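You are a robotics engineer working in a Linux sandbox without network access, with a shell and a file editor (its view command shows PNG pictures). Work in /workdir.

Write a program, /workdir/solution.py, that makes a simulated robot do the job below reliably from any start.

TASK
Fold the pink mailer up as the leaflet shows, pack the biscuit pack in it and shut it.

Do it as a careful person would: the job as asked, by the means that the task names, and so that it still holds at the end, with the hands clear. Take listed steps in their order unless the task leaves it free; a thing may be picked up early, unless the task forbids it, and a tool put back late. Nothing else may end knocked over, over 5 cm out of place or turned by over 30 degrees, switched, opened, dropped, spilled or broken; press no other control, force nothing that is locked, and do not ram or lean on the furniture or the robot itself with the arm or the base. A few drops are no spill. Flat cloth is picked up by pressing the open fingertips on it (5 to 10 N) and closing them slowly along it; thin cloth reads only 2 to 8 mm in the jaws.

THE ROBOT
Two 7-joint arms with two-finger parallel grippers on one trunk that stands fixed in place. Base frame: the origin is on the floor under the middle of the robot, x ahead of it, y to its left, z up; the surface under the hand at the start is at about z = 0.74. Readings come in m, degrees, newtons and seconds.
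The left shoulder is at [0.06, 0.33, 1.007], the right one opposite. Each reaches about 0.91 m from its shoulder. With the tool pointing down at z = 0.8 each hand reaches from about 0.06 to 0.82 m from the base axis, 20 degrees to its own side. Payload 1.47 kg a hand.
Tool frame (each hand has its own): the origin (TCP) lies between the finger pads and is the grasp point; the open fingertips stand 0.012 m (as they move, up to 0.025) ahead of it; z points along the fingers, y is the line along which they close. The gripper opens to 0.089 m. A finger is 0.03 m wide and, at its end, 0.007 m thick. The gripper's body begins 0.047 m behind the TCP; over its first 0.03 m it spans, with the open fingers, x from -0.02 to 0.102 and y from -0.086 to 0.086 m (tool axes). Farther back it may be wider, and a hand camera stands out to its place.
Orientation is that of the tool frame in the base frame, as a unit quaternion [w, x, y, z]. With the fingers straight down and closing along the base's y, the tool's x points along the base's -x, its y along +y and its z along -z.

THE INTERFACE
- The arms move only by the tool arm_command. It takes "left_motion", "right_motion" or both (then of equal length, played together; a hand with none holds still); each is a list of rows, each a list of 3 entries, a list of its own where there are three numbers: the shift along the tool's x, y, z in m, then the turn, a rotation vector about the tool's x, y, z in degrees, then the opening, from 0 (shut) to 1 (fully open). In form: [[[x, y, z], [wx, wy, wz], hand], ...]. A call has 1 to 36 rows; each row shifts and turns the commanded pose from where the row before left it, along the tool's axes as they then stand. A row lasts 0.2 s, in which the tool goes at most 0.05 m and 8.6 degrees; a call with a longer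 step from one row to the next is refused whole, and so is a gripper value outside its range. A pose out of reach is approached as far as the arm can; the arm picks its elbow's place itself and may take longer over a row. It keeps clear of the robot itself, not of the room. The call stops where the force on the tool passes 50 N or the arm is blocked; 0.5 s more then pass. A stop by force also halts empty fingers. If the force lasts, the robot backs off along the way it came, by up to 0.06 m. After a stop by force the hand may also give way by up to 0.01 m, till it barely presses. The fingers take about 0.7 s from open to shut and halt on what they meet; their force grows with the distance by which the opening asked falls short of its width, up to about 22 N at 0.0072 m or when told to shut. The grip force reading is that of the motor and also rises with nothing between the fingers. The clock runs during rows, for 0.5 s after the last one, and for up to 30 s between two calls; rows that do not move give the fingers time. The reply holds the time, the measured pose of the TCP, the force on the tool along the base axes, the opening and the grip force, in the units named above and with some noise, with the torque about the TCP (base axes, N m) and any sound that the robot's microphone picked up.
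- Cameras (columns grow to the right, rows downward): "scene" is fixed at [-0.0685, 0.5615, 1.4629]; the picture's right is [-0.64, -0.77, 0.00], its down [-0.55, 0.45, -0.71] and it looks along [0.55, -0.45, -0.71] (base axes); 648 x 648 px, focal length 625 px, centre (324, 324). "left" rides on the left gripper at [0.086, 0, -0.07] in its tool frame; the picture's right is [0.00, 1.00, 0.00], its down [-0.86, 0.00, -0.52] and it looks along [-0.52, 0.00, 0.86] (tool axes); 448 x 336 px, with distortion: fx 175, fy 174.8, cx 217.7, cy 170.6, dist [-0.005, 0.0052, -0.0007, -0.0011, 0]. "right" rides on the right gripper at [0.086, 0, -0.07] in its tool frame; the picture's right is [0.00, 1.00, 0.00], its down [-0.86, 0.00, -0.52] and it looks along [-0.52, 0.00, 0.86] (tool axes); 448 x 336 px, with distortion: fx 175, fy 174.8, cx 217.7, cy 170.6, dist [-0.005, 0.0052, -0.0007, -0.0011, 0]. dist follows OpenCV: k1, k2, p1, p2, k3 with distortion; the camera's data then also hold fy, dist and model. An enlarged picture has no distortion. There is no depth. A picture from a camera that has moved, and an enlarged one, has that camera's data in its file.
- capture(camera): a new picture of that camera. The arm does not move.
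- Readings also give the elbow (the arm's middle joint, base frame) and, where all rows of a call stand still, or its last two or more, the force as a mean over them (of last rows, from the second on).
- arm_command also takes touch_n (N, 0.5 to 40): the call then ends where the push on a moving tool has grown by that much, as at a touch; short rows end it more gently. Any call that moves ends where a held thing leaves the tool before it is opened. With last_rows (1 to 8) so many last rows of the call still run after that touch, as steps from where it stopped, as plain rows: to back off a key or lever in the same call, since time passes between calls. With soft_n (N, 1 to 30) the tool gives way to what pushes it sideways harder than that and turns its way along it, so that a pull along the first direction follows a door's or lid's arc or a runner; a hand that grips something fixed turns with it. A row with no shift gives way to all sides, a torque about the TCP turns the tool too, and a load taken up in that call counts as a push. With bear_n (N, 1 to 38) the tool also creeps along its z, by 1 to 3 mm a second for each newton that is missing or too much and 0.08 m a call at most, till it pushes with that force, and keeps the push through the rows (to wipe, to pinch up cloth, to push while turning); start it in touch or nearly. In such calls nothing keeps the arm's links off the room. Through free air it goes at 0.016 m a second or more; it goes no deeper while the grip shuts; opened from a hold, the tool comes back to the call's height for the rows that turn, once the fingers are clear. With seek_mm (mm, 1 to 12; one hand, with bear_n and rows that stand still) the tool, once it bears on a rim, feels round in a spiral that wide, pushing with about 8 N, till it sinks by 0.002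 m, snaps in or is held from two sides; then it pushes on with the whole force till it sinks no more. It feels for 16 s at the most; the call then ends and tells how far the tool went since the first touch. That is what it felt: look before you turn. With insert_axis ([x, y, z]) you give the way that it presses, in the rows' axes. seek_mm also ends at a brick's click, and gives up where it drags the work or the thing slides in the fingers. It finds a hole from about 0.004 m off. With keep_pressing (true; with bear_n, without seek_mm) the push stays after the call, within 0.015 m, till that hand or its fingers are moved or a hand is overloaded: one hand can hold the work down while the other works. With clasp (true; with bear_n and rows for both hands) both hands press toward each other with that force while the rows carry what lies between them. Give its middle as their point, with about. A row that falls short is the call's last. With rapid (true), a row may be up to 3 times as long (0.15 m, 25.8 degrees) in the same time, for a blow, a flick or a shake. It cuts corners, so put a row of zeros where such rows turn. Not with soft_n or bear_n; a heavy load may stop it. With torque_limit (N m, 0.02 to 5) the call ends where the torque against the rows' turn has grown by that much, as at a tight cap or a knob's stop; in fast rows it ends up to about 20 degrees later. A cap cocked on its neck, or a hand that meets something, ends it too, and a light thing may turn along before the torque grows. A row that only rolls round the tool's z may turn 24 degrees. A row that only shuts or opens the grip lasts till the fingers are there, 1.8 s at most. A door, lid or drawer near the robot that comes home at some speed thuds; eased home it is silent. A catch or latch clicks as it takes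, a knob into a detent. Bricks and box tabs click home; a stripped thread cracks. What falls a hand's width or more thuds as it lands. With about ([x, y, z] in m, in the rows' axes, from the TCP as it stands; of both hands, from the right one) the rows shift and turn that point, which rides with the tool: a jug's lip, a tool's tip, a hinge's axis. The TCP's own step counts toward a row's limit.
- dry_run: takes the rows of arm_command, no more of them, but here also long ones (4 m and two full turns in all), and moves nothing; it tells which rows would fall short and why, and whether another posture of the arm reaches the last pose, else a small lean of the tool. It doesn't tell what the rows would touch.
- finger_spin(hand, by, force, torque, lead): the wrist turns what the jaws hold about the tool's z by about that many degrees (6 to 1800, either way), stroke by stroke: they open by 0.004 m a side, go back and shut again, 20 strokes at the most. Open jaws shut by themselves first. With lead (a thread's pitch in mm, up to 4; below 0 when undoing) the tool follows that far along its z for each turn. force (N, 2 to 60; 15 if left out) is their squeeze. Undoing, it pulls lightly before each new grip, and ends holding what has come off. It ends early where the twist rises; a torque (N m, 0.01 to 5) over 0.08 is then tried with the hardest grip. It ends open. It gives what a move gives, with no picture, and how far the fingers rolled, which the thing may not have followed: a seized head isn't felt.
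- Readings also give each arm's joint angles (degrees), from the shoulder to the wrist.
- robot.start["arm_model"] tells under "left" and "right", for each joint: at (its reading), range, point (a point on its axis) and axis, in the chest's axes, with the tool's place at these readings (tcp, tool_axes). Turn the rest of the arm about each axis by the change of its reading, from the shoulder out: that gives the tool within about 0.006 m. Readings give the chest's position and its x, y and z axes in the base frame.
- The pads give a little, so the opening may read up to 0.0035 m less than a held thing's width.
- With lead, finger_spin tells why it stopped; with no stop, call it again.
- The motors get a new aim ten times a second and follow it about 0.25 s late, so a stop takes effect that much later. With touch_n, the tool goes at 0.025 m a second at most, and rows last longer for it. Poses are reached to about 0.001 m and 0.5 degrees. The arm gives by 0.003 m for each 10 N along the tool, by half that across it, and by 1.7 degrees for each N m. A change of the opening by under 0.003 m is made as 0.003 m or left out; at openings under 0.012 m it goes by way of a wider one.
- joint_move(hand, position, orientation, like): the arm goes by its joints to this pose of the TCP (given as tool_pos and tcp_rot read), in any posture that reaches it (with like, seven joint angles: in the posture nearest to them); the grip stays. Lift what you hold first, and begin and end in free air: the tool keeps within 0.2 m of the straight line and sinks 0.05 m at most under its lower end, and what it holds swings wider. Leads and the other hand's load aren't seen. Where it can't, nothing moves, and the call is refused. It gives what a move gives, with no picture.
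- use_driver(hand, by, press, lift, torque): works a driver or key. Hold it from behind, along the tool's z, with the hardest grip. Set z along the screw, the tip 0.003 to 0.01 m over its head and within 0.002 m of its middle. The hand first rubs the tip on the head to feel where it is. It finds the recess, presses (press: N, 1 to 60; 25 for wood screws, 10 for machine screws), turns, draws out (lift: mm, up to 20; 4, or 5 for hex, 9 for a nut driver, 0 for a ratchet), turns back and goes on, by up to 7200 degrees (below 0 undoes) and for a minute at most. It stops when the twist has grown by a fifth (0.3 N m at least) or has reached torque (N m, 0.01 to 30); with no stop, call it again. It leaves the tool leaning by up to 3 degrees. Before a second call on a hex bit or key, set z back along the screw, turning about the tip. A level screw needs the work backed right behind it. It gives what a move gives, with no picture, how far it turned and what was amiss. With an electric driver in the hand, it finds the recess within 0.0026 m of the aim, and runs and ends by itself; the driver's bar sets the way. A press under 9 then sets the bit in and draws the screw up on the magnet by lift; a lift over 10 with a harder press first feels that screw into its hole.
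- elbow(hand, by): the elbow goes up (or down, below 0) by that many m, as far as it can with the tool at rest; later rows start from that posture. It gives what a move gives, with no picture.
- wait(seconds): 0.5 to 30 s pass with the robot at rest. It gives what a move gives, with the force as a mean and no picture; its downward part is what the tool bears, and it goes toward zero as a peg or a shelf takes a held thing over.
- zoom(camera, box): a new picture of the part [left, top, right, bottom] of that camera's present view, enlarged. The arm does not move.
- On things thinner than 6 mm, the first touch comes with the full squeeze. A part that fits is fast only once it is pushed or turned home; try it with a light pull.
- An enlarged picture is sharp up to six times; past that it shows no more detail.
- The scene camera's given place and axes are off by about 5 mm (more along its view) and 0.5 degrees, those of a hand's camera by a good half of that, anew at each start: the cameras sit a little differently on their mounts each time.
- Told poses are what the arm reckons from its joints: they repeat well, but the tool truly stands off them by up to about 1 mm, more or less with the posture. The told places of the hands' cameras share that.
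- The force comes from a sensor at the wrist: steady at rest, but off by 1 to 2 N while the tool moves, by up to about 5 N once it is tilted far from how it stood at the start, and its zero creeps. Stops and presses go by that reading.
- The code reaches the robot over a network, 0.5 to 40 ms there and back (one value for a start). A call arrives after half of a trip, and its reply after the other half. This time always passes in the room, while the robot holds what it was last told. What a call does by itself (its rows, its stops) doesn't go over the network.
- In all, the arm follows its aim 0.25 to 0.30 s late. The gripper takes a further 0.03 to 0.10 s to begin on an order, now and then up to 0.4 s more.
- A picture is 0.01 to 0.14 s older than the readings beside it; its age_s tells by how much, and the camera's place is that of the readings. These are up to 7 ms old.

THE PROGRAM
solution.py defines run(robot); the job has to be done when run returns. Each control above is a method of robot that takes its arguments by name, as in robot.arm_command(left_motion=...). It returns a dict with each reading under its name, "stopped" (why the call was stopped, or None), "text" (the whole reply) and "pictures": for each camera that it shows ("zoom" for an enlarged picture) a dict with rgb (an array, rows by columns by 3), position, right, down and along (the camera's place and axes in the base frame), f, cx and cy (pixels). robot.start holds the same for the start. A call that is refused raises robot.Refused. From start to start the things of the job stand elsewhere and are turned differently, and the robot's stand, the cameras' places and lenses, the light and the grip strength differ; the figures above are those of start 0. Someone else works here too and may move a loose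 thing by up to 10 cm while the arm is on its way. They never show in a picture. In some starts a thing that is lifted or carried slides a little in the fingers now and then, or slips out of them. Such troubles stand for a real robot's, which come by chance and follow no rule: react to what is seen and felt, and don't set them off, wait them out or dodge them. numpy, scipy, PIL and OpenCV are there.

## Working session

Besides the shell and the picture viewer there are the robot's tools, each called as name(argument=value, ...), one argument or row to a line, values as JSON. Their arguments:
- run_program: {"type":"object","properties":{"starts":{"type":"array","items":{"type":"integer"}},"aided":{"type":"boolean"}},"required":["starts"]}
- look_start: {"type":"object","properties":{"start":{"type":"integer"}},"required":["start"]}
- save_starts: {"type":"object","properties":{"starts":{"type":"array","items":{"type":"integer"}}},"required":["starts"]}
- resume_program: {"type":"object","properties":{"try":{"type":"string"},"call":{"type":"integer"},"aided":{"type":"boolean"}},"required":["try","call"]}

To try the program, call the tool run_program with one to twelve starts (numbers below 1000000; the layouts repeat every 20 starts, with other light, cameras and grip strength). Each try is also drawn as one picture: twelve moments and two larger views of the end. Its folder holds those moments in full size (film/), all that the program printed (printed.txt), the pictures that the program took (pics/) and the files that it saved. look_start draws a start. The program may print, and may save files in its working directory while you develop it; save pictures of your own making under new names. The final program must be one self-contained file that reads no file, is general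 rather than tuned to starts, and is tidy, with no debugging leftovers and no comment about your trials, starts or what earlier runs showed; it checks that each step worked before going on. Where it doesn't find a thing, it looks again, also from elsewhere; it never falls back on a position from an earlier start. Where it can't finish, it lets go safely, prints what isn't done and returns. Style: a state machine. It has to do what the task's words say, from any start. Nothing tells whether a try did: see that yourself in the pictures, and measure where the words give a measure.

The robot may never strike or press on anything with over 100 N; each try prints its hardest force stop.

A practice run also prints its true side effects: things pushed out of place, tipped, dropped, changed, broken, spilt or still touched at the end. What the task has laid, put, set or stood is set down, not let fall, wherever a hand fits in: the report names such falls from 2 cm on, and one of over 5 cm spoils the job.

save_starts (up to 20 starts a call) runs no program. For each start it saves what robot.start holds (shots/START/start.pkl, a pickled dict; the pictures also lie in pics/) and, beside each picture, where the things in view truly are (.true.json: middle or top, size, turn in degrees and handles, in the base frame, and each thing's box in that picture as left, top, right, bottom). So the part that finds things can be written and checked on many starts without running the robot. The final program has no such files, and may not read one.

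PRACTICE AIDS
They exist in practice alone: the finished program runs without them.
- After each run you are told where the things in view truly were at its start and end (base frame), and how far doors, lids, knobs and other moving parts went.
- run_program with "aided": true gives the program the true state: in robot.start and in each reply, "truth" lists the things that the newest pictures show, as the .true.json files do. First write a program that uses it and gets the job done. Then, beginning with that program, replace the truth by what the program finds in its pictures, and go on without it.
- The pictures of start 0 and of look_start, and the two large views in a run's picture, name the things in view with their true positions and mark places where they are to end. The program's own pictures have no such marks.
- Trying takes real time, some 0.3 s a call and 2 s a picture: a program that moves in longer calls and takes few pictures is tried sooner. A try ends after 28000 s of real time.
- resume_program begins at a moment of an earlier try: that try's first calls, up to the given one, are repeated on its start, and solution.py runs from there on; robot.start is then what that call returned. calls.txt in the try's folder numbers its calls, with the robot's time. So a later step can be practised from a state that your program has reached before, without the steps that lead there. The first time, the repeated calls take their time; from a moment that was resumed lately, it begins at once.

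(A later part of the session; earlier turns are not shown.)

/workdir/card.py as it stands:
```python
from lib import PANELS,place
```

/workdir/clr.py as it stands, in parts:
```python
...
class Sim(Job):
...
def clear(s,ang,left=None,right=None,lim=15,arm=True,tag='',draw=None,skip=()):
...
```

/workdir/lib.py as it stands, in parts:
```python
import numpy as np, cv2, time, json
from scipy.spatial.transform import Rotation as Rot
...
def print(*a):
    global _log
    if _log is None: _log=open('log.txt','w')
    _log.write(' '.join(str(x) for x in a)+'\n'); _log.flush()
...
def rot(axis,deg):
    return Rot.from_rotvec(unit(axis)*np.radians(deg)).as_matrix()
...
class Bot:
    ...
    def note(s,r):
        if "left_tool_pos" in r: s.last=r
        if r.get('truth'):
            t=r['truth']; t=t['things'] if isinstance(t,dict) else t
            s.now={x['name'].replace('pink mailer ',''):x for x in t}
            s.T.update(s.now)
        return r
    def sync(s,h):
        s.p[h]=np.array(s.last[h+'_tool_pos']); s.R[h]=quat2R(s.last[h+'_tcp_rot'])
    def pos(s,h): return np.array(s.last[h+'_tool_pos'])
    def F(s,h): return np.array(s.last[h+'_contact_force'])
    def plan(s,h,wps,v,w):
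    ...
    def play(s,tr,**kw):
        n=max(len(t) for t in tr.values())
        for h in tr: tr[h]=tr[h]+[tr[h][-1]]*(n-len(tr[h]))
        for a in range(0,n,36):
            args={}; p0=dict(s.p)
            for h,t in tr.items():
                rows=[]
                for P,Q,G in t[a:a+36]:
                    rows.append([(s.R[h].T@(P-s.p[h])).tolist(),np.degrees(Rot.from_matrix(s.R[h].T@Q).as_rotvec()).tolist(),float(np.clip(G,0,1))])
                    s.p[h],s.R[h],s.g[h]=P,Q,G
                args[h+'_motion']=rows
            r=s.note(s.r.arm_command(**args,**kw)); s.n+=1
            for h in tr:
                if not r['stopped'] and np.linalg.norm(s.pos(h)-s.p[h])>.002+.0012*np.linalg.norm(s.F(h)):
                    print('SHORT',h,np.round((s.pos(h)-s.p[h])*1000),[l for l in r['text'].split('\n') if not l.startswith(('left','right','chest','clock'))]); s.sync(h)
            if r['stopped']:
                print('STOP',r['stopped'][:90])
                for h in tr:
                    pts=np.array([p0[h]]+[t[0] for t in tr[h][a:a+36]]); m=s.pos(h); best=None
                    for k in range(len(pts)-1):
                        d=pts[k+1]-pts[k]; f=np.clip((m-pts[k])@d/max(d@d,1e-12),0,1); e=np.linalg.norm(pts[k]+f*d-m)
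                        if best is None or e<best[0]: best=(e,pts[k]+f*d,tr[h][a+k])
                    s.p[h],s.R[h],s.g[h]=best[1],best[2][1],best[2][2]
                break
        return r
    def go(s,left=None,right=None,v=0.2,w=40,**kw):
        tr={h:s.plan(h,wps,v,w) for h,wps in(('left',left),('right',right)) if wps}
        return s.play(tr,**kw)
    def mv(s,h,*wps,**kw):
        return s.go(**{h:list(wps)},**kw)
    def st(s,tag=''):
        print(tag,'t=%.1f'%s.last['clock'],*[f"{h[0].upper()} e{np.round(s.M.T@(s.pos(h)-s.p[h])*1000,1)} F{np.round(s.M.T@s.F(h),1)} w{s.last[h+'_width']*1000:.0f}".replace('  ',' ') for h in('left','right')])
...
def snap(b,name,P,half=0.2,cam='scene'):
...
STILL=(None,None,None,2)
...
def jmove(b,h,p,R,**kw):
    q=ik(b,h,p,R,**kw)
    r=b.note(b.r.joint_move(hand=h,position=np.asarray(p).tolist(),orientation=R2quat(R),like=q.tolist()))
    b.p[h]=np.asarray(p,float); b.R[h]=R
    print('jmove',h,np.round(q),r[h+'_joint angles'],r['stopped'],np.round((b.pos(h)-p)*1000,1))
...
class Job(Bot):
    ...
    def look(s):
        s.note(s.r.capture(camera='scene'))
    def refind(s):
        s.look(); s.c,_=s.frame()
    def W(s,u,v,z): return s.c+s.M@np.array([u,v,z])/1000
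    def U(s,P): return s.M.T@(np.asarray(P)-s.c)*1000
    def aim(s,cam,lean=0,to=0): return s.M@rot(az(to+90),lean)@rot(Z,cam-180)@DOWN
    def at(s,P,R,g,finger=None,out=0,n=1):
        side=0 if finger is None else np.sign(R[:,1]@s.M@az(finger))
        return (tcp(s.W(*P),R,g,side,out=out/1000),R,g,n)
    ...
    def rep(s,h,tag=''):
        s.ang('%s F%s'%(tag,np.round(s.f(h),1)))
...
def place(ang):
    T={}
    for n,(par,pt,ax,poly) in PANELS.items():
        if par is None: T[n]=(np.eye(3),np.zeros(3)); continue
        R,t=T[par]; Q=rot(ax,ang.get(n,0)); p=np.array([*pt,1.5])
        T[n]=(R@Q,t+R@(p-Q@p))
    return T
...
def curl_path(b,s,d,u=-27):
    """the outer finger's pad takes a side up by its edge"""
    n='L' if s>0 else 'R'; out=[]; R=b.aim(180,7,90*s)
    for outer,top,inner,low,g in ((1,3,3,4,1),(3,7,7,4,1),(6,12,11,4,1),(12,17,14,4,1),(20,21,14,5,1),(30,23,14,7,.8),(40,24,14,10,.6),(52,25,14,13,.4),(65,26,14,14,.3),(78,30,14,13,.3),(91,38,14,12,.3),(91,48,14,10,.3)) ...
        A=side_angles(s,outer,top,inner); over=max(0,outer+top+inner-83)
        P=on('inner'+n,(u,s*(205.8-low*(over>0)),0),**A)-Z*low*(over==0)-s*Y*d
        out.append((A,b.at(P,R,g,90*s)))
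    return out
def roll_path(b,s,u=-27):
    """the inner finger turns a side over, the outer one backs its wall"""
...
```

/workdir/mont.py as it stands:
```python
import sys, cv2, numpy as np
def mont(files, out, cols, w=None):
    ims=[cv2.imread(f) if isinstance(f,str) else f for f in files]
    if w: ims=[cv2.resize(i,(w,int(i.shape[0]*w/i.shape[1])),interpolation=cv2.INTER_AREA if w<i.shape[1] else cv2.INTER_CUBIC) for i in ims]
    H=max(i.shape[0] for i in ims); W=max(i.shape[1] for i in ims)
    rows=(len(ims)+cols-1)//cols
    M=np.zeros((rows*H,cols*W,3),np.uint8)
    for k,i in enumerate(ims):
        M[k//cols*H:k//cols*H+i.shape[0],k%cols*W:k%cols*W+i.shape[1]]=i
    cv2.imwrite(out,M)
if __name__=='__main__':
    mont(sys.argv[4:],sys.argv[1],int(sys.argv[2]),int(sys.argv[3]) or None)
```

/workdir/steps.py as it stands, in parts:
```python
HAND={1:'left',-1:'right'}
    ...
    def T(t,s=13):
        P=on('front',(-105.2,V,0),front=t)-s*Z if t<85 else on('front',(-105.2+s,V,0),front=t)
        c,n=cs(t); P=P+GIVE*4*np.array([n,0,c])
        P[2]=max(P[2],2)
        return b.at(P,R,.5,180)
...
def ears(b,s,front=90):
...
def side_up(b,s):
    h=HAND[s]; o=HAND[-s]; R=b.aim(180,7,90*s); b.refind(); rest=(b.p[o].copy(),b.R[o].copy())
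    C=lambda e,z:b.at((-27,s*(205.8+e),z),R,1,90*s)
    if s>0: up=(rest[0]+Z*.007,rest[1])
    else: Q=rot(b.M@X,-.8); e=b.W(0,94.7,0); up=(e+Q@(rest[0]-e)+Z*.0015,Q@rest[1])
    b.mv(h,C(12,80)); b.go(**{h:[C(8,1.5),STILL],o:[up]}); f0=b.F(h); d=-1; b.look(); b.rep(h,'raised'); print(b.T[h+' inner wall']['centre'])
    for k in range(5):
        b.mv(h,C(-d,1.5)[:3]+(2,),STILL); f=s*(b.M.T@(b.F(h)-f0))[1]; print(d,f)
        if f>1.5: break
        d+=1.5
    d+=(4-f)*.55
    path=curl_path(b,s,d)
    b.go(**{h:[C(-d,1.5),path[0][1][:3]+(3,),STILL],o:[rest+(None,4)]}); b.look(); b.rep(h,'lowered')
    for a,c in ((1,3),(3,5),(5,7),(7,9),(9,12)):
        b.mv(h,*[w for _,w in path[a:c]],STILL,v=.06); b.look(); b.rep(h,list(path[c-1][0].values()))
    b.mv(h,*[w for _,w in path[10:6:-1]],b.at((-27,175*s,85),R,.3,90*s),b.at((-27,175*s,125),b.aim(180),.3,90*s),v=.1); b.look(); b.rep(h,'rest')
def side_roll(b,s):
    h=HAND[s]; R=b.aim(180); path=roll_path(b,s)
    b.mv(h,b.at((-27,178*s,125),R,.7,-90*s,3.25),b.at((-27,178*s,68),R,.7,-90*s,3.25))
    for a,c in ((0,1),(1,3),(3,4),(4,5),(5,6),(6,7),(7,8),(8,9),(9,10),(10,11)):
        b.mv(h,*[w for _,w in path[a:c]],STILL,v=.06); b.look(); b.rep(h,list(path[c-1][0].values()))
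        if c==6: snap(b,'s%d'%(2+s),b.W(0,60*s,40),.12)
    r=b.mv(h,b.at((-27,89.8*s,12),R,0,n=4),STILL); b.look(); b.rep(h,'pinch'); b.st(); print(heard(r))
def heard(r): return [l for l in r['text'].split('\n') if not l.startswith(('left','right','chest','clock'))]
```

resume_program(
  try="033_start19",
  call=69,
  aided=true,
)

```text
start 19: the program ran to its end; ended at 184 s after 46 calls; force stops 0; side effects: mailer front is still touched; mailer left side is still touched; mailer left inner is still touched; picture: runs/035_start19/film.png
truly, at the start (base frame, m): pink mailer middle [0.385, 0.194, 0.741], turned -94.0 degrees; biscuit pack middle [0.545, -0.118, 0.75], turned 140.0 degrees; pink mailer inside top [0.389, 0.194, 0.743], turned -94.0 degrees; pink mailer left inner wall middle [0.397, 0.373, 0.741], turned to 0.0 degrees (shut 90.0, open 0.0); pink mailer left wall top middle [0.395, 0.344, 0.741], turned to 0.0 degrees (shut 90.0, open 0.0); pink mailer left back ear middle [0.47, 0.301, 0.741], turned to 0.0 degrees (shut 90.0, open 0.0); pink mailer left outer wall middle [0.393, 0.314, 0.741], turned to -0.0 degrees (shut 90.0, open 0.0); pink mailer left lid wing middle [0.548, 0.285, 0.741], turned to 0.0 degrees (shut 90.0, open 0.0); pink mailer left front ear middle [0.315, 0.312, 0.741], turned to -0.0 degrees (shut 90.0, open 0.0); pink mailer right inner wall middle [0.373, 0.015, 0.741], turned to 0.0 degrees (shut 90.0, open 0.0); pink mailer back wall middle [0.464, 0.189, 0.741], turned to -0.0 degrees (shut 90.0, open 0.0); pink mailer right wall top middle [0.375, 0.045, 0.741], turned to 0.0 degrees (shut 90.0, open 0.0); pink mailer lid middle [0.541, 0.184, 0.741], turned to -0.0 degrees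 (shut 90.0, open 0.0); pink mailer right outer wall middle [0.377, 0.074, 0.741], turned to -0.0 degrees (shut 90.0, open 0.0); pink mailer right back ear middle [0.455, 0.077, 0.741], turned to 0.0 degrees (shut 90.0, open 0.0); pink mailer tuck flap middle [0.615, 0.179, 0.741], turned to -0.0 degrees (shut 90.0, open 0.0)
truly, at the end (base frame, m): pink mailer middle [0.438, 0.2, 0.742], turned -115.0 degrees; pink mailer inside top [0.442, 0.199, 0.743], turned -115.0 degrees; pink mailer left front ear middle [0.45, 0.295, 0.767], turned to 89.6 degrees (shut 90.0, open 0.0); pink mailer left inner wall middle [0.475, 0.279, 0.771], turned to 110.6 degrees (shut 90.0, open 0.0); pink mailer left outer wall middle [0.478, 0.285, 0.768], turned to 90.0 degrees (shut 90.0, open 0.0); pink mailer left wall top middle [0.477, 0.282, 0.796], turned to 69.5 degrees (shut 90.0, open 0.0); pink mailer right front ear middle [0.34, 0.123, 0.767], turned to -9.9 degrees (shut 90.0, open 0.0); pink mailer left back ear middle [0.507, 0.268, 0.77], turned to 89.6 degrees (shut 90.0, open 0.0); pink mailer front wall middle [0.391, 0.223, 0.768], turned to 90.2 degrees (shut 90.0, open 0.0); pink mailer right outer wall middle [0.387, 0.092, 0.742], turned to 0.2 degrees (shut 90.0, open 0.0); pink mailer right wall top middle [0.375, 0.065, 0.742], turned to 1.0 degrees (shut 90.0, open 0.0); pink mailer left lid wing middle [0.542, 0.264, 0.845], turned to 0.0 degrees (shut 90.0, open 0.0); pink mailer back wall middle [0.489, 0.177, 0.768], turned to 81.8 degrees (shut 90.0, open 0.0); pink mailer right back ear middle [0.447, 0.073, 0.766], turned to -14.8 degrees (shut 90.0, open 0.0); pink mailer right inner wall middle [0.362, 0.038, 0.743], turned to -0.0 degrees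 (shut 90.0, open 0.0); pink mailer right lid wing middle [0.456, 0.081, 0.846], turned to 0.3 degrees (shut 90.0, open 0.0)
truly, parts that move: pink mailer left inner wall turns from 90 (shut) to 0 (open) degrees: 0 at the start, 0 to 110.6 on the way, 110.6 at the end; pink mailer left wall top turns from 90 (shut) to 0 (open) degrees: 0 at the start, 0 to 79.2 on the way, 69.5 at the end; pink mailer left back ear turns from 90 (shut) to 0 (open) degrees: 0 at the start, 0 to 96.3 on the way, 89.6 at the end; pink mailer left outer wall turns from 90 (shut) to 0 (open) degrees: -0 at the start, -0 to 90.5 on the way, 90 at the end; pink mailer left lid wing turns from 90 (shut) to 0 (open) degrees: 0 at the start, 0 to 0 on the way, 0 at the end; pink mailer left front ear turns from 90 (shut) to 0 (open) degrees: -0 at the start, -0 to 92 on the way, 89.6 at the end; pink mailer right inner wall turns from 90 (shut) to 0 (open) degrees: 0 at the start, 0 to 0 on the way, -0 at the end; pink mailer back wall turns from 90 (shut) to 0 (open) degrees: -0 at the start, -0 to 81.8 on the way, 81.8 at the end
```

```bash
cd /workdir; cat $(ls -d runs/* | tail -1)/log.txt | sed -E 's/R[BFW][ET]=-?[0-9]+ //g'
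```

```text
raised F[ 0.   0.1 -0.1] BW=79 FW=86 LBE=88 LFE=91 ((0.438, 0.201, 0.745), -115.0, 4)
[0.514, 0.363, 0.745]
-1 -0.34420173574808466
0.5 1.0392003919143848
2.0 2.4226025195768544
lowered F[-0.2  4.  -0.2] BW=79 FW=90 LBE=88 LFE=91 LIW=1 LOW=3 LWT=2 ((0.438, 0.2, 0.742), -115.0, 0)
[6, 12, 11] F[0.1 4.  0.7] BW=79 FW=90 LBE=88 LFE=91 LIW=9 LOW=8 LWT=10 ((0.438, 0.199, 0.742), -115.0, 0)
[20, 21, 14] F[0.3 2.5 0.4] BW=79 FW=90 LBE=88 LFE=91 LIW=15 LOW=18 LWT=24 ((0.438, 0.2, 0.742), -115.0, 0)
[40, 24, 14] F[-0.3  1.4  0. ] BW=79 FW=90 LBE=88 LFE=91 LIW=11 LOW=34 LWT=37 ((0.439, 0.2, 0.742), -115.0, 0)
[65, 26, 14] F[0.3 0.7 0.5] BW=79 FW=90 LBE=88 LFE=91 LIW=12 LOW=55 LWT=46 L=1 
[91, 48, 14] F[ 0.5 -0.1  1.5] BW=79 FW=90 LBE=92 LFE=91 LIW=12 LOW=90 LWT=51 L=1 ((0.438, 0.201, 0.742), -115.0, 0)
rest F[-0.2  0.  -0.2] BW=79 FW=90 LBE=88 LFE=91 LIW=2 LOW=44 LWT=25 ((0.439, 0.201, 0.742), -115.0, 0)
[62, 28, 5] F[ 0.  -0.1 -0.1] BW=79 FW=90 LBE=88 LFE=91 LIW=3 LOW=64 LWT=28 ((0.439, 0.2, 0.742), -115.0, 0)
[92, 35, 10] F[0.2 1.5 0.4] BW=79 FW=90 LBE=91 LFE=91 LIW=7 LOW=90 LWT=41 ((0.438, 0.2, 0.742), -115.0, 0)
[92, 55, 15] F[0.4 0.6 2.3] BW=79 FW=90 LBE=92 LFE=91 LIW=13 LOW=90 LWT=52 L=1 ((0.439, 0.2, 0.742), -115.0, 0)
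[92, 75, 15] F[-0.3  0.6  2.7] BW=80 FW=90 LBE=94 LFE=91 LIW=19 LOW=90 LWT=68 L=1 
[92, 90, 15] F[0.5 0.6 2.5] BW=80 FW=90 LBE=96 LFE=91 LIW=26 LOW=90 LWT=79 L=1 ((0.438, 0.2, 0.742), -115.0, 0)
[91, 90, 35] F[-0.4  1.4  5.9] BW=81 FW=90 LBE=96 LFE=92 LIW=56 LOW=90 LWT=77 L=1 ((0.439, 0.2, 0.742), -115.0, 0)
[91, 90, 50] F[-1.   0.4  0.6] BW=81 FW=90 LBE=92 LFE=91 LIW=71 LOW=90 LWT=74 L=1 
[91, 90, 62] F[ 0.5 -0.1  2.7] BW=81 FW=90 LBE=92 LFE=91 LIW=79 LOW=90 LWT=76 
STOP stopped in row 3 (left hand): the held thing left the tool; the commanded pose is now the 
[91, 90, 74] F[-0.2 -0.4  1.6] BW=82 FW=90 LBE=89 LFE=91 LIW=90 LOW=89 LWT=75 ((0.439, 0.201, 0.742), -115.0, 0)
[91, 90, 84] F[0.9 0.6 1.8] BW=82 FW=90 LBE=90 LFE=90 LIW=106 LOW=90 LWT=70 ((0.439, 0.2, 0.742), -115.0, 0)
pinch F[-0.7  0.1  5.4] BW=82 FW=90 LBE=90 LFE=90 LIW=111 LOW=90 LWT=70 ((0.438, 0.2, 0.742), -115.0, 0)
 t=184.3 L e[ 0. -0.2 1.8] F[-0.7 0.1 5.4] w9 R e[ 0.3 -0.1 -0.4] F[-0.3 -1.3 0. ] w3
[]
```

```bash
cd /workdir
python mont.py v/a.png 2 600 runs/035_start19/s3.png runs/035_start19/s0.png; tail -5 runs/035_start19/calls.txt
cat > e.py <<'EOF'
def run(robot):
    b=Job(robot); b.g={'left':0,'right':0}; h='left'; b.refind(); p=b.p[h].copy()
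    for k in (4,6,8,10,13,16):
        r=b.mv(h,(p-Z*k/1000,None,None,2),STILL); b.look(); b.rep(h,k); b.st(); print(heard(r))
    r=b.mv(h,(p,None,None,2),(None,None,.35,4),STILL); b.look(); b.rep(h,'open'); print(heard(r))
    r=b.mv(h,(p+Z*.08,)); b.look(); b.rep(h,'off')
    snap(b,'s0',b.W(0,50,40),.12)
EOF
./B
```

```text
111 182.2 s arm_command
112 182.3 s capture
113 184.3 s arm_command
114 184.3 s capture
115 184.4 s zoom
```

View /workdir/v/a.png

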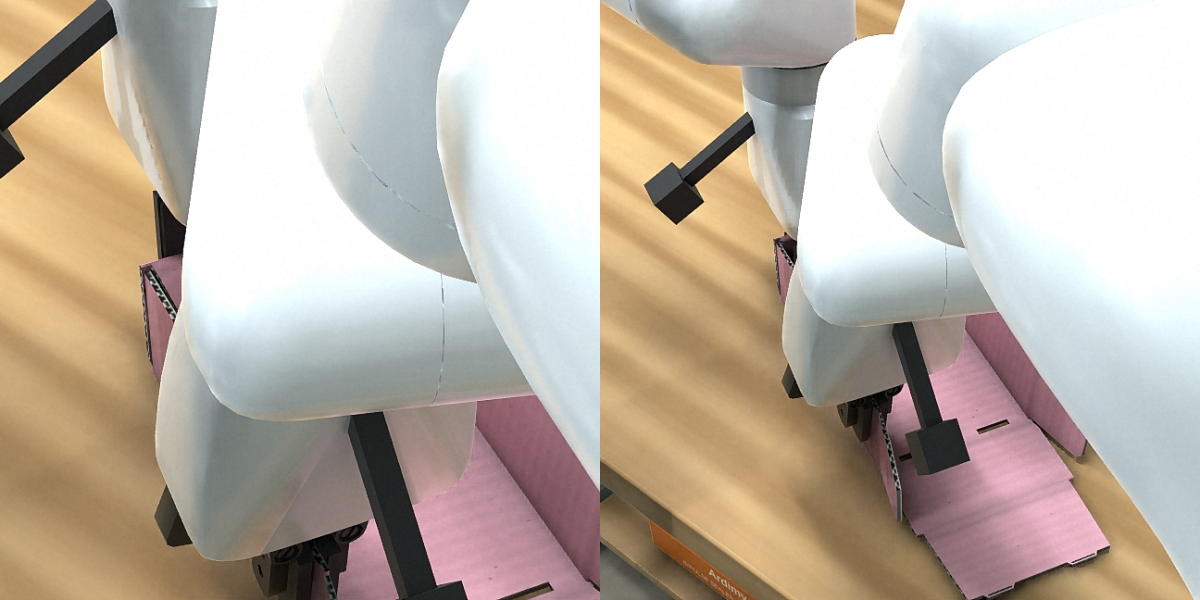

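resume_program(
  try="035_start19",
  call=113,
  aided=true,
)

```text
start 19: the program ran to its end; ended at 196 s after 19 calls; force stops 0; side effects: mailer front is still touched; picture: runs/036_start19/film.png
truly, at the start (base frame, m): pink mailer middle [0.385, 0.194, 0.741], turned -94.0 degrees; biscuit pack middle [0.545, -0.118, 0.75], turned 140.0 degrees; pink mailer inside top [0.389, 0.194, 0.743], turned -94.0 degrees; pink mailer left inner wall middle [0.397, 0.373, 0.741], turned to 0.0 degrees (shut 90.0, open 0.0); pink mailer left wall top middle [0.395, 0.344, 0.741], turned to 0.0 degrees (shut 90.0, open 0.0); pink mailer left back ear middle [0.47, 0.301, 0.741], turned to 0.0 degrees (shut 90.0, open 0.0); pink mailer left outer wall middle [0.393, 0.314, 0.741], turned to -0.0 degrees (shut 90.0, open 0.0); pink mailer left lid wing middle [0.548, 0.285, 0.741], turned to 0.0 degrees (shut 90.0, open 0.0); pink mailer left front ear middle [0.315, 0.312, 0.741], turned to -0.0 degrees (shut 90.0, open 0.0); pink mailer right inner wall middle [0.373, 0.015, 0.741], turned to 0.0 degrees (shut 90.0, open 0.0); pink mailer back wall middle [0.464, 0.189, 0.741], turned to -0.0 degrees (shut 90.0, open 0.0); pink mailer right wall top middle [0.375, 0.045, 0.741], turned to 0.0 degrees (shut 90.0, open 0.0); pink mailer lid middle [0.541, 0.184, 0.741], turned to -0.0 degrees (shut 90.0, open 0.0); pink mailer right outer wall middle [0.377, 0.074, 0.741], turned to -0.0 degrees (shut 90.0, open 0.0); pink mailer right back ear middle [0.455, 0.077, 0.741], turned to 0.0 degrees (shut 90.0, open 0.0); pink mailer tuck flap middle [0.615, 0.179, 0.741], turned to -0.0 degrees (shut 90.0, open 0.0)
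truly, at the end (base frame, m): pink mailer middle [0.438, 0.201, 0.742], turned -115.0 degrees; pink mailer inside top [0.442, 0.199, 0.743], turned -115.0 degrees; pink mailer right front ear middle [0.34, 0.123, 0.767], turned to -9.9 degrees (shut 90.0, open 0.0); pink mailer left wall top middle [0.477, 0.283, 0.795], turned to 79.1 degrees (shut 90.0, open 0.0); pink mailer front wall middle [0.391, 0.223, 0.768], turned to 90.2 degrees (shut 90.0, open 0.0); pink mailer left lid wing middle [0.532, 0.269, 0.846], turned to 0.0 degrees (shut 90.0, open 0.0); pink mailer right outer wall middle [0.388, 0.092, 0.742], turned to 0.1 degrees (shut 90.0, open 0.0); pink mailer left front ear middle [0.45, 0.295, 0.767], turned to 89.5 degrees (shut 90.0, open 0.0); pink mailer left inner wall middle [0.475, 0.279, 0.77], turned to 100.0 degrees (shut 90.0, open 0.0); pink mailer left outer wall middle [0.478, 0.285, 0.768], turned to 89.6 degrees (shut 90.0, open 0.0); pink mailer left back ear middle [0.504, 0.269, 0.767], turned to 89.4 degrees (shut 90.0, open 0.0); pink mailer right wall top middle [0.375, 0.065, 0.742], turned to 1.0 degrees (shut 90.0, open 0.0); pink mailer right back ear middle [0.445, 0.074, 0.767], turned to -14.7 degrees (shut 90.0, open 0.0); pink mailer lid middle [0.489, 0.177, 0.846], turned to 0.4 degrees (shut 90.0, open 0.0); pink mailer back wall middle [0.487, 0.178, 0.768], turned to 87.8 degrees (shut 90.0, open 0.0); pink mailer right lid wing middle [0.446, 0.086, 0.847], turned to 0.3 degrees (shut 90.0, open 0.0)
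truly, parts that move: pink mailer left inner wall turns from 90 (shut) to 0 (open) degrees: 0 at the start, 0 to 110.6 on the way, 100 at the end; pink mailer left wall top turns from 90 (shut) to 0 (open) degrees: 0 at the start, 0 to 80 on the way, 79.1 at the end; pink mailer left back ear turns from 90 (shut) to 0 (open) degrees: 0 at the start, 0 to 96.3 on the way, 89.4 at the end; pink mailer left outer wall turns from 90 (shut) to 0 (open) degrees: -0 at the start, -0 to 90.5 on the way, 89.6 at the end; pink mailer left lid wing turns from 90 (shut) to 0 (open) degrees: 0 at the start, 0 to 0 on the way, 0 at the end; pink mailer left front ear turns from 90 (shut) to 0 (open) degrees: -0 at the start, -0 to 92 on the way, 89.5 at the end; pink mailer right inner wall turns from 90 (shut) to 0 (open) degrees: 0 at the start, 0 to 0 on the way, -0 at the end; pink mailer back wall turns from 90 (shut) to 0 (open) degrees: -0 at the start, -0 to 87.8 on the way, 87.8 at the end
```

```bash
cd /workdir; cat $(ls -d runs/* | tail -1)/log.txt | sed -E 's/R[BFW][ET]=-?[0-9]+ //g'
```

```text
4 F[-4.8 -1.3 14.9] BW=82 FW=90 LBE=90 LFE=90 LIW=111 LOW=90 LWT=70 ((0.438, 0.2, 0.742), -115.0, 0)
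 t=185.7 L e[0.1 0. 4. ] F[-4.8 -1.3 14.9] w9 R e[0. 0.1 0.1] F[ 0.1 -0.5 -0.1] w3
[]
6 F[-6.7 -1.9 19.6] BW=82 FW=90 LBE=90 LFE=90 LIW=110 LOW=90 LWT=70 ((0.439, 0.2, 0.742), -115.0, 0)
 t=187.1 L e[ 0.2 -0.  5.9] F[-6.7 -1.9 19.6] w9 R e[0. 0.1 0.1] F[ 0.6 0.4 -0.3] w3
[]
8 F[-8.7 -2.5 24. ] BW=82 FW=90 LBE=90 LFE=90 LIW=108 LOW=90 LWT=72 
 t=188.5 L e[0.4 0.1 7.7] F[-8.7 -2.5 24. ] w9 R e[0.1 0.2 0.1] F[ 1.1 0.7 -0.4] w3
[]
10 F[-8.  -3.5 25.6] BW=82 FW=90 LBE=90 LFE=90 LIW=106 LOW=90 LWT=74 
 t=189.9 L e[0.5 0.1 9.5] F[-8. -3.5 25.6] w9 R e[0.1 0.3 0.1] F[ 1.2 1.3 -0.6] w3
[]
13 F[-9.1 -4.6 28.1] BW=82 FW=90 LBE=90 LFE=90 LIW=103 LOW=90 LWT=78 
 t=191.3 L e[ 1.2 0.2 10.5] F[-9.1 -4.6 28.1] w9 R e[0.2 0.3 0. ] F[ 1.3 1.8 -0.7] w3
[]
16 F[-8.  -3.9 28.7] BW=84 FW=90 LBE=90 LFE=90 LIW=100 LOW=90 LWT=80 
 t=192.7 L e[ 2.2 0.2 10.6] F[-8. -3.9 28.7] w9 R e[0.2 0.4 0. ] F[ 1.6 3.3 -1.4] w3
['heard: click, click']
open F[-0.2 -0.1  0.2] BW=88 FW=90 LBE=89 LFE=90 LIW=100 LOW=90 LWT=79 ((0.438, 0.201, 0.742), -115.0, 0)
[]
off F[-0.6 -0.2 -0.5] BW=88 FW=90 LBE=89 LFE=90 LIW=100 LOW=90 LWT=79 
```

```bash
cd /workdir
python - <<'EOF'
s=open('lib.py').read()
a=s.index("        for a in range(0,n,36):"); c=s.index("    def go(s,")
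s=s[:a]+'''        a=0; s.heard=''
        while a<n:
            args={}
            for h,t in tr.items():
                rows=[]
                for P,Q,G in t[a:a+36]:
                    rows.append([(s.R[h].T@(P-s.p[h])).tolist(),np.degrees(Rot.from_matrix(s.R[h].T@Q).as_rotvec()).tolist(),float(np.clip(G,0,1))])
                    s.p[h],s.R[h],s.g[h]=P,Q,G
                args[h+'_motion']=rows
            r=s.note(s.r.arm_command(**args,**kw)); s.n+=1
            s.heard+=''.join(l for l in r['text'].split('\\n') if l.startswith('heard'))
            for h in tr:
                if not r['stopped'] and np.linalg.norm(s.pos(h)-s.p[h])>.002+.0012*np.linalg.norm(s.F(h)):
                    print('SHORT',h,np.round((s.pos(h)-s.p[h])*1000),[l for l in r['text'].split('\\n') if not l.startswith(('left','right','chest','clock'))]); s.sync(h)
            if r['stopped']:
                print('STOP',r['stopped'][:190])
                k=min(n-1,a+int(re.search(r'row (\\d+)',r['stopped'])[1])-1)
                for h in tr: s.sync(h); s.g[h]=tr[h][k][2]
                if 'left the tool' not in r['stopped']: break
                return s.play({h:s.plan(h,[tr[h][k]+(2,)],.1,30)+tr[h][k+1:] for h in tr},**kw)
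            a+=36
        return r
'''+s[c:]
s=s.replace("import numpy as np, cv2, time, json","import numpy as np, cv2, time, json, re")
s+='''def wing_path(b,s,top=162,a=48,r=34,lean=60):
    """the front finger sweeps a wing round, the rear one backs the lid"""
    n='wingL' if s>0 else 'wingR'; R=b.aim(-90*s,lean,90*s); out=[]
    for w,lid in ((-12,0),(15,8),(35,9),(55,7),(75,3),(95,0),(115,0),(132,0),(148,0),(top,0)):
        Q,t=place({'back':90,'lid':lid,n:w})[n]
        corner=Q@[105.6+a,s*(82+r),0]+t
        P=corner-15*(b.M.T@R[:,0])-Q[:,2]*3.25*abs(Q[0,2])
        gap=60 if w<100 else 54.5-P[0]-3.25
        out.append((w,b.at(P,R,gap/88.8,180,3.25)))
    return out
'''
open('lib.py','w').write(s)
s=open('steps.py').read()
s=s.replace("""    r=b.mv(h,b.at((-27,89.8*s,12),R,0,n=4),STILL); b.look(); b.rep(h,'pinch'); b.st(); print(heard(r))
""","""    for z in (14,9,4,0,-4):
        r=b.mv(h,b.at((-27,89.8*s,z),R,0,n=4),STILL); b.look(); b.rep(h,z); print(b.heard)
        if 'click' in b.heard: break
    b.mv(h,b.at((-27,89.8*s,13),R,0,n=2),b.at((-27,89.8*s,13),R,.3,n=3),b.at((-27,89.8*s,85),R,.3)); b.look(); b.rep(h,'off')
def nudge(b,s):
    h=HAND[s]; R=b.aim(180)
    b.mv(h,b.at((-20,120*s,230),R,0),b.at((140,55*s,230),R,0),b.at((140,55*s,172),R,0),v=.25)
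    b.mv(h,b.at((52,55*s,172),R,0),STILL,b.at((100,55*s,172),R,0),v=.08)
    b.mv(h,b.at((100,55*s,230),R,0),b.at((20,150*s,230),R,0),v=.25); b.look(); b.rep(h,'nudge')
def wing(b,s):
    h=HAND[s]; path=[w for _,w in wing_path(b,s)]; p,R,g,_=path[0]
    b.mv(h,b.at((-27,170*s,170),b.aim(180),.6))
    jmove(b,h,p+b.M@[-.02,s*.08,.06],R)
    b.mv(h,(p+b.M@[.005,s*.04,0],R,g),path[0])
    for a,c in ((1,2),(2,4),(4,6),(6,8),(8,10)):
        b.mv(h,*path[a:c],STILL,v=.06); b.look(); b.rep(h,c)
    b.r.wait(seconds=3); snap(b,'w%d'%s,b.W(30,50*s,80),.15)
    b.mv(h,*path[8:3:-1],(path[4][0]+b.M@[0,s*.05,.03],),v=.08); b.look(); b.rep(h,'wing')
""")
s=s.replace("for a,c in ((1,3),(3,5),(5,7),(7,9),(9,12)):","for a,c in ((1,7),(7,12)):").replace("((0,1),(1,3),(3,4),(4,5),(5,6),(6,7),(7,8),(8,9),(9,10),(10,11))","((0,3),(3,6),(6,7),(7,9),(9,11))").replace("        if c==6: snap(b,'s%d'%(2+s),b.W(0,60*s,40),.12)\n","")
open('steps.py','w').write(s)
EOF
cat > e.py <<'EOF'
def run(robot):
    b=Job(robot); b.g={'left':0,'right':0}
    nudge(b,1); side_up(b,1); side_roll(b,1); wing(b,1)
EOF
./B; cat > t.py <<'EOF'
from clr import *
b=Sim(19); b.c=np.array([.44,.2,.74]); b.M=rot(Z,-25)
base=dict(front=90,back=90,fearL=90,bearL=90)
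Rw=b.at((-52.5,-62,20),b.aim(270,12,-90),0); Lw=b.at((-52.5,50,20),b.aim(90,20,90),0)
for P in ((140,55,230),(52,55,172)): clear(b,{**base,'lid':5},b.at(P,b.aim(180),0),Rw,lim=28,tag='nudge',skip=('r.finger/','r.knuckle/f','r.body/f'))
base.update(outerL=90,topL=90,innerL=90)
for w,wp in wing_path(b,1)[::3]:
    clear(b,{**base,'wingL':max(w,0)},wp,Rw,lim=22,tag=str(w)+str(np.round(b.U(wp[0])))+'%.2f'%wp[2],skip=('r.finger/','r.knuckle/f','r.body/f'))
base.update(wingL=90,fearR=90,bearR=90)
for P in ((140,-55,230),(52,-55,172)): clear(b,{**base,'lid':5},Lw,b.at(P,b.aim(180),0),lim=28,tag='nudge')
for A,w in curl_path(b,-1,2)[::11]+roll_path(b,-1)[5:6]:
    clear(b,{**base,**A},Lw,w,lim=22,tag=str(list(A.values())),skip=('finger/','l.knuckle/','l.body/f'))
base.update(outerR=90,topR=90,innerR=90)
for w,wp in wing_path(b,-1)[::3]:
    clear(b,{**base,'wingR':max(w,0)},Lw,wp,lim=22,tag=str(w),skip=('finger/','l.knuckle/','l.body/f'))
EOF
python t.py
```

```text
nudge  {'l': [50, 18, -42, 94, 13, 72, 161], 'r': [80, 31, -23, 114, 27, 28, 154]}
nudge l.finger/tuck=-1 l.knuckle/tuck=9 l.finger/lid=15 {'l': [14, 0, -1, 122, 0, 58, 168], 'r': [80, 31, -23, 114, 27, 28, 154]}
-12[ 97. 140. 100.]0.68 l.finger/wingL=1 {'l': [-15, 50, 1, 77, 42, 98, -141], 'r': [80, 31, -23, 114, 27, 28, 154]}
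55[ 54. 130.  96.]0.68 l.finger/wingL=-1 {'l': [-16, 43, 0, 90, 41, 95, -146], 'r': [80, 31, -23, 114, 27, 28, 154]}
115[ 39.  99. 102.]0.35 l.finger/wingL=0 l.finger/lid=1 l.finger/innerL=20 l.finger/topL=20 l.finger/back=21 l.finger/outerL=22 {'l': [-14, 37, 0, 99, 42, 91, -147], 'r': [80, 31, -23, 114, 27, 28, 154]}
162[ 48.  80. 102.]0.15 l.finger/wingL=0 l.finger/lid=0 l.knuckle/lid=8 l.knuckle/wingL=8 l.finger/back=21 {'l': [-14, 36, 3, 101, 43, 89, -146], 'r': [80, 31, -23, 114, 27, 28, 154]}
nudge l.finger/front=-1 l.body/wingL=4 l.knuckle/front=4 l.knuckle/topL=7 l.knuckle/innerL=7 l.finger/innerL=7 l.finger/topL=8 l.finger/fearL=11 l.knuckle/wingL=11 l.finger/base=12 l.knuckle/fearL=12 l.knuckle/outerL=13 l.finger/outerL=14 l.body/topL=22 l.body/outerL=22 l.body/front=23 l.body/innerL=23 l.body/fearL=25 {'l': [1, 7, 0, 143, 28, 42, 43], 'r': [41, 36, 0, 62, 0, 82, -114]}
nudge l.finger/front=-1 r.finger/tuck=-1 l.body/wingL=4 l.knuckle/front=4 l.knuckle/topL=7 l.knuckle/innerL=7 l.finger/innerL=7 l.finger/topL=8 r.knuckle/tuck=9 l.finger/fearL=11 l.knuckle/wingL=11 l.finger/base=12 l.knuckle/fearL=12 l.knuckle/outerL=13 l.finger/outerL=14 r.finger/lid=15 l.body/topL=22 l.body/outerL=22 l.body/front=23 l.body/innerL=23 l.body/fearL=25 {'l': [1, 7, 0, 143, 28, 42, 43], 'r': [49, 29, 0, 83, 0, 68, -106]}
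[1, 3, 3] l.body/wingL=10 r.knuckle/fearR=17 r.knuckle/front=19 l.body/topL=22 l.body/outerL=22 {'l': [1, 7, 0, 143, 28, 42, 43], 'r': [54, 21, 0, 131, 4, 21, -105]}
[91, 48, 14] l.body/wingL=10 l.body/topL=22 l.body/outerL=22 l.box/r.knuckle=22 {'l': [1, 7, 0, 143, 28, 42, 43], 'r': [56, 30, 0, 99, 2, 44, -100]}
[92, 90, 15] l.body/wingL=10 l.body/topL=22 l.body/outerL=22 {'l': [1, 7, 0, 143, 28, 42, 43], 'r': [56, 31, 0, 102, 0, 47, -99]}
-12 l.body/wingL=10 l.body/topL=22 l.body/outerL=22 {'l': [1, 7, 0, 143, 28, 42, 43], 'r': [23, 33, 0, 137, -47, -53, 8]}
55 l.body/wingL=10 l.body/topL=22 l.body/outerL=22 {'l': [1, 7, 0, 143, 28, 42, 43], 'r': [30, 32, 0, 141, -37, -55, 4]}
115 l.body/wingL=10 l.body/topL=22 l.body/outerL=22 {'l': [1, 7, 0, 143, 28, 42, 43], 'r': [35, 33, 0, 138, -33, -52, 6]}
162 r.knuckle/lid=8 r.knuckle/wingR=8 l.body/wingL=10 l.body/topL=22 l.body/outerL=22 {'l': [1, 7, 0, 143, 28, 42, 43], 'r': [35, 35, 0, 133, -35, -50, 8]}
```

resume_program(
  try="033_start19",
  call=69,
  aided=true,
)

```text
start 19: the program ran to its end; ended at 213 s after 56 calls; force stops 0; side effects: mailer front is still touched; picture: runs/037_start19/film.png
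truly, at the start (base frame, m): pink mailer middle [0.385, 0.194, 0.741], turned -94.0 degrees; biscuit pack middle [0.545, -0.118, 0.75], turned 140.0 degrees; pink mailer inside top [0.389, 0.194, 0.743], turned -94.0 degrees; pink mailer left inner wall middle [0.397, 0.373, 0.741], turned to 0.0 degrees (shut 90.0, open 0.0); pink mailer left wall top middle [0.395, 0.344, 0.741], turned to 0.0 degrees (shut 90.0, open 0.0); pink mailer left back ear middle [0.47, 0.301, 0.741], turned to 0.0 degrees (shut 90.0, open 0.0); pink mailer left outer wall middle [0.393, 0.314, 0.741], turned to -0.0 degrees (shut 90.0, open 0.0); pink mailer left lid wing middle [0.548, 0.285, 0.741], turned to 0.0 degrees (shut 90.0, open 0.0); pink mailer left front ear middle [0.315, 0.312, 0.741], turned to -0.0 degrees (shut 90.0, open 0.0); pink mailer right inner wall middle [0.373, 0.015, 0.741], turned to 0.0 degrees (shut 90.0, open 0.0); pink mailer back wall middle [0.464, 0.189, 0.741], turned to -0.0 degrees (shut 90.0, open 0.0); pink mailer right wall top middle [0.375, 0.045, 0.741], turned to 0.0 degrees (shut 90.0, open 0.0); pink mailer lid middle [0.541, 0.184, 0.741], turned to -0.0 degrees (shut 90.0, open 0.0); pink mailer right outer wall middle [0.377, 0.074, 0.741], turned to -0.0 degrees (shut 90.0, open 0.0); pink mailer right back ear middle [0.455, 0.077, 0.741], turned to 0.0 degrees (shut 90.0, open 0.0); pink mailer tuck flap middle [0.615, 0.179, 0.741], turned to -0.0 degrees (shut 90.0, open 0.0)
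truly, at the end (base frame, m): pink mailer middle [0.438, 0.201, 0.742], turned -115.0 degrees; pink mailer inside top [0.442, 0.199, 0.743], turned -115.0 degrees; pink mailer right front ear middle [0.34, 0.123, 0.767], turned to -9.9 degrees (shut 90.0, open 0.0); pink mailer front wall middle [0.391, 0.223, 0.768], turned to 90.0 degrees (shut 90.0, open 0.0); pink mailer right outer wall middle [0.387, 0.092, 0.742], turned to 0.4 degrees (shut 90.0, open 0.0); pink mailer left lid wing middle [0.504, 0.26, 0.847], turned to 91.9 degrees (shut 90.0, open 0.0); pink mailer right wall top middle [0.375, 0.065, 0.742], turned to 1.0 degrees (shut 90.0, open 0.0); pink mailer left wall top middle [0.477, 0.283, 0.795], turned to 82.3 degrees (shut 90.0, open 0.0); pink mailer right back ear middle [0.444, 0.075, 0.767], turned to -14.7 degrees (shut 90.0, open 0.0); pink mailer back wall middle [0.486, 0.179, 0.768], turned to 90.0 degrees (shut 90.0, open 0.0); pink mailer right lid wing middle [0.444, 0.087, 0.847], turned to 0.3 degrees (shut 90.0, open 0.0); pink mailer left back ear middle [0.503, 0.27, 0.767], turned to 89.5 degrees (shut 90.0, open 0.0); pink mailer right inner wall middle [0.362, 0.039, 0.743], turned to -0.0 degrees (shut 90.0, open 0.0); pink mailer left outer wall middle [0.478, 0.286, 0.768], turned to 89.5 degrees (shut 90.0, open 0.0); pink mailer left inner wall middle [0.475, 0.279, 0.77], turned to 96.8 degrees (shut 90.0, open 0.0); pink mailer lid middle [0.487, 0.179, 0.846], turned to -0.9 degrees (shut 90.0, open 0.0)
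truly, parts that move: pink mailer left inner wall turns from 90 (shut) to 0 (open) degrees: 0 at the start, 0 to 107.5 on the way, 96.8 at the end; pink mailer left wall top turns from 90 (shut) to 0 (open) degrees: 0 at the start, 0 to 98.1 on the way, 82.3 at the end; pink mailer left back ear turns from 90 (shut) to 0 (open) degrees: 0 at the start, 0 to 90 on the way, 89.5 at the end; pink mailer left outer wall turns from 90 (shut) to 0 (open) degrees: -0 at the start, -0 to 90.5 on the way, 89.5 at the end; pink mailer left lid wing turns from 90 (shut) to 0 (open) degrees: 0 at the start, 0 to 160.1 on the way, 91.9 at the end; pink mailer left front ear turns from 90 (shut) to 0 (open) degrees: -0 at the start, -0 to 90.9 on the way, 89.5 at the end; pink mailer right inner wall turns from 90 (shut) to 0 (open) degrees: 0 at the start, 0 to 0 on the way, -0 at the end; pink mailer back wall turns from 90 (shut) to 0 (open) degrees: -0 at the start, -0 to 91.5 on the way, 90 at the end
```

```bash
cd /workdir; cat $(ls -d runs/* | tail -1)/log.txt | sed -E 's/R[BFW][ET]=-?[0-9]+ //g'
```

```text
nudge F[-0.3 -0.1 -0.1] BW=87 FW=90 LBE=88 LFE=91 L=1 ((0.438, 0.201, 0.742), -115.0, 0)
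raised F[-0.3 -0.3 -0.3] BW=85 FW=86 LBE=88 LFE=91 L=1 ((0.438, 0.201, 0.745), -115.0, 4)
[0.514, 0.363, 0.745]
-1 0.21130913087034972
0.5 0.6644630243886748
2.0 2.7668042553249395
lowered F[ 0.5  3.9 -0.4] BW=85 FW=90 LBE=88 LFE=91 LIW=1 LOW=3 LWT=2 ((0.438, 0.2, 0.742), -115.0, 0)
[40, 24, 14] F[-0.5  1.  -0.5] BW=85 FW=90 LBE=88 LFE=91 LIW=11 LOW=29 LWT=44 ((0.438, 0.201, 0.742), -115.0, 0)
[91, 48, 14] F[-0.6 -0.2  1.6] BW=85 FW=90 LBE=89 LFE=91 LIW=11 LOW=85 LWT=59 L=1 
rest F[-0.4 -0.5  0.1] BW=85 FW=90 LFE=91 LIW=2 LOW=41 LWT=28 L=1 
[92, 35, 10] F[0.2 0.7 0.7] BW=84 FW=90 LBE=90 LFE=91 LIW=5 LOW=90 LWT=43 ((0.438, 0.2, 0.742), -115.0, 0)
[92, 90, 15] F[-0.5 -0.   2.2] BW=85 FW=90 LBE=90 LFE=91 LIW=13 LOW=90 LWT=94 L=1 
[91, 90, 35] F[ 0.3 -0.5  2.6] BW=85 FW=90 LBE=90 LFE=91 LIW=29 LOW=90 LWT=96 L=1 ((0.438, 0.2, 0.741), -115.0, 0)
STOP stopped in row 4 (left hand): the held thing left the tool; the commanded pose is now the measured one
[91, 90, 62] F[-1.   0.1  0.6] BW=86 FW=90 LBE=90 LFE=91 LIW=54 LOW=90 LWT=98 ((0.439, 0.201, 0.742), -115.0, 0)
[91, 90, 84] F[-4.2 -4.  11.3] BW=86 FW=90 LBE=89 LFE=89 LIW=84 LOW=89 LWT=83 ((0.44, 0.201, 0.741), -115.0, 0)
14 F[-3.2 -0.9 10.3] BW=86 FW=90 LBE=90 LFE=90 LIW=108 LOW=90 LWT=73 ((0.439, 0.201, 0.742), -116.0, 0)

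9 F[-8.4 -2.6 22.5] BW=86 FW=90 LBE=90 LFE=90 LIW=106 LOW=90 LWT=74 ((0.44, 0.2, 0.742), -116.0, 0)

4 F[-11.1  -3.5  29.2] BW=87 FW=90 LBE=90 LFE=90 LIW=98 LOW=90 LWT=82 
heard: click, click
off F[-0.6 -0.4  0. ] BW=88 FW=90 LBE=89 LFE=90 LIW=97 LOW=90 LWT=82 L=1 ((0.438, 0.201, 0.742), -115.0, 0)
jmove left [ -23.   55.    2.   58.   39.  112. -136.] [-22.9, 54.8, 2.3, 58.1, 38.6, 112.0, -135.9] None [ 0.   0.2 -0. ]
2 F[ 1.5 -0.8  0.3] BW=92 FW=91 LBE=90 LIW=97 LLW=10 LOW=90 LWT=82 L=4 ((0.437, 0.203, 0.742), -114.0, 1)
4 F[ 1.5  2.2 -0.4] BW=92 FW=91 LBE=90 LFE=90 LIW=97 LLW=32 LOW=90 LWT=82 ((0.438, 0.201, 0.743), -115.0, 1)
6 F[ 0.6  2.1 -0.2] BW=91 FW=91 LBE=90 LFE=90 LIW=97 LLW=89 LOW=90 LWT=82 ((0.438, 0.2, 0.743), -115.0, 1)
8 F[-0.4  1.7 -0.5] BW=91 FW=91 LBE=90 LFE=90 LIW=97 LLW=130 LOW=90 LWT=82 ((0.438, 0.2, 0.742), -115.0, 0)
10 F[ 0.4  2.7 -0.6] BW=90 FW=90 LBE=90 LFE=90 LIW=97 LLW=160 LOW=90 LWT=82 
wing F[-0.1 -0.5  0. ] BW=90 FW=90 LBE=90 LIW=97 LLW=92 LOW=90 LWT=82 L=-1 ((0.438, 0.201, 0.742), -115.0, 0)
```

```bash
cd /workdir
tail -3 runs/037_start19/calls.txt
cat >> steps.py <<'EOF'
def swap(b,V=50):
    R=b.aim(90,20,90); b.refind()
    jmove(b,'left',b.at((-56,V+45,130),R,.45)[0],R)
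    b.mv('left',b.at((-56,V+30,106),R,.45),b.at((-54,V,24),R,.45),b.at((-52.5,V,24),R,0,n=4),STILL); b.st()
    R=b.R['right']; p=b.p['right']
    b.mv('right',(p,R,.45,3),(p-R[:,2]*.08,),(p-R[:,2]*.1+b.M@[0,-.08,.03],R,0)); b.look(); b.rep('left','swap')
EOF
python - <<'EOF'
s=open('steps.py').read()
s=s.replace("""    if s>0: up=(rest[0]+Z*.007,rest[1])
    else: Q=rot(b.M@X,-.8); e=b.W(0,94.7,0); up=(e+Q@(rest[0]-e)+Z*.0015,Q@rest[1])
""","""    up=(rest[0]+Z*.007,rest[1])
""")
open('steps.py','w').write(s)
EOF
cat > e.py <<'EOF'
def run(robot):
    b=Job(robot); b.g={'left':.6,'right':0}
    swap(b); ears(b,-1); nudge(b,-1); side_up(b,-1); side_roll(b,-1); wing(b,-1)
EOF
./B
```

```text
123 210.6 s zoom
124 213.0 s arm_command
125 213.0 s capture
```

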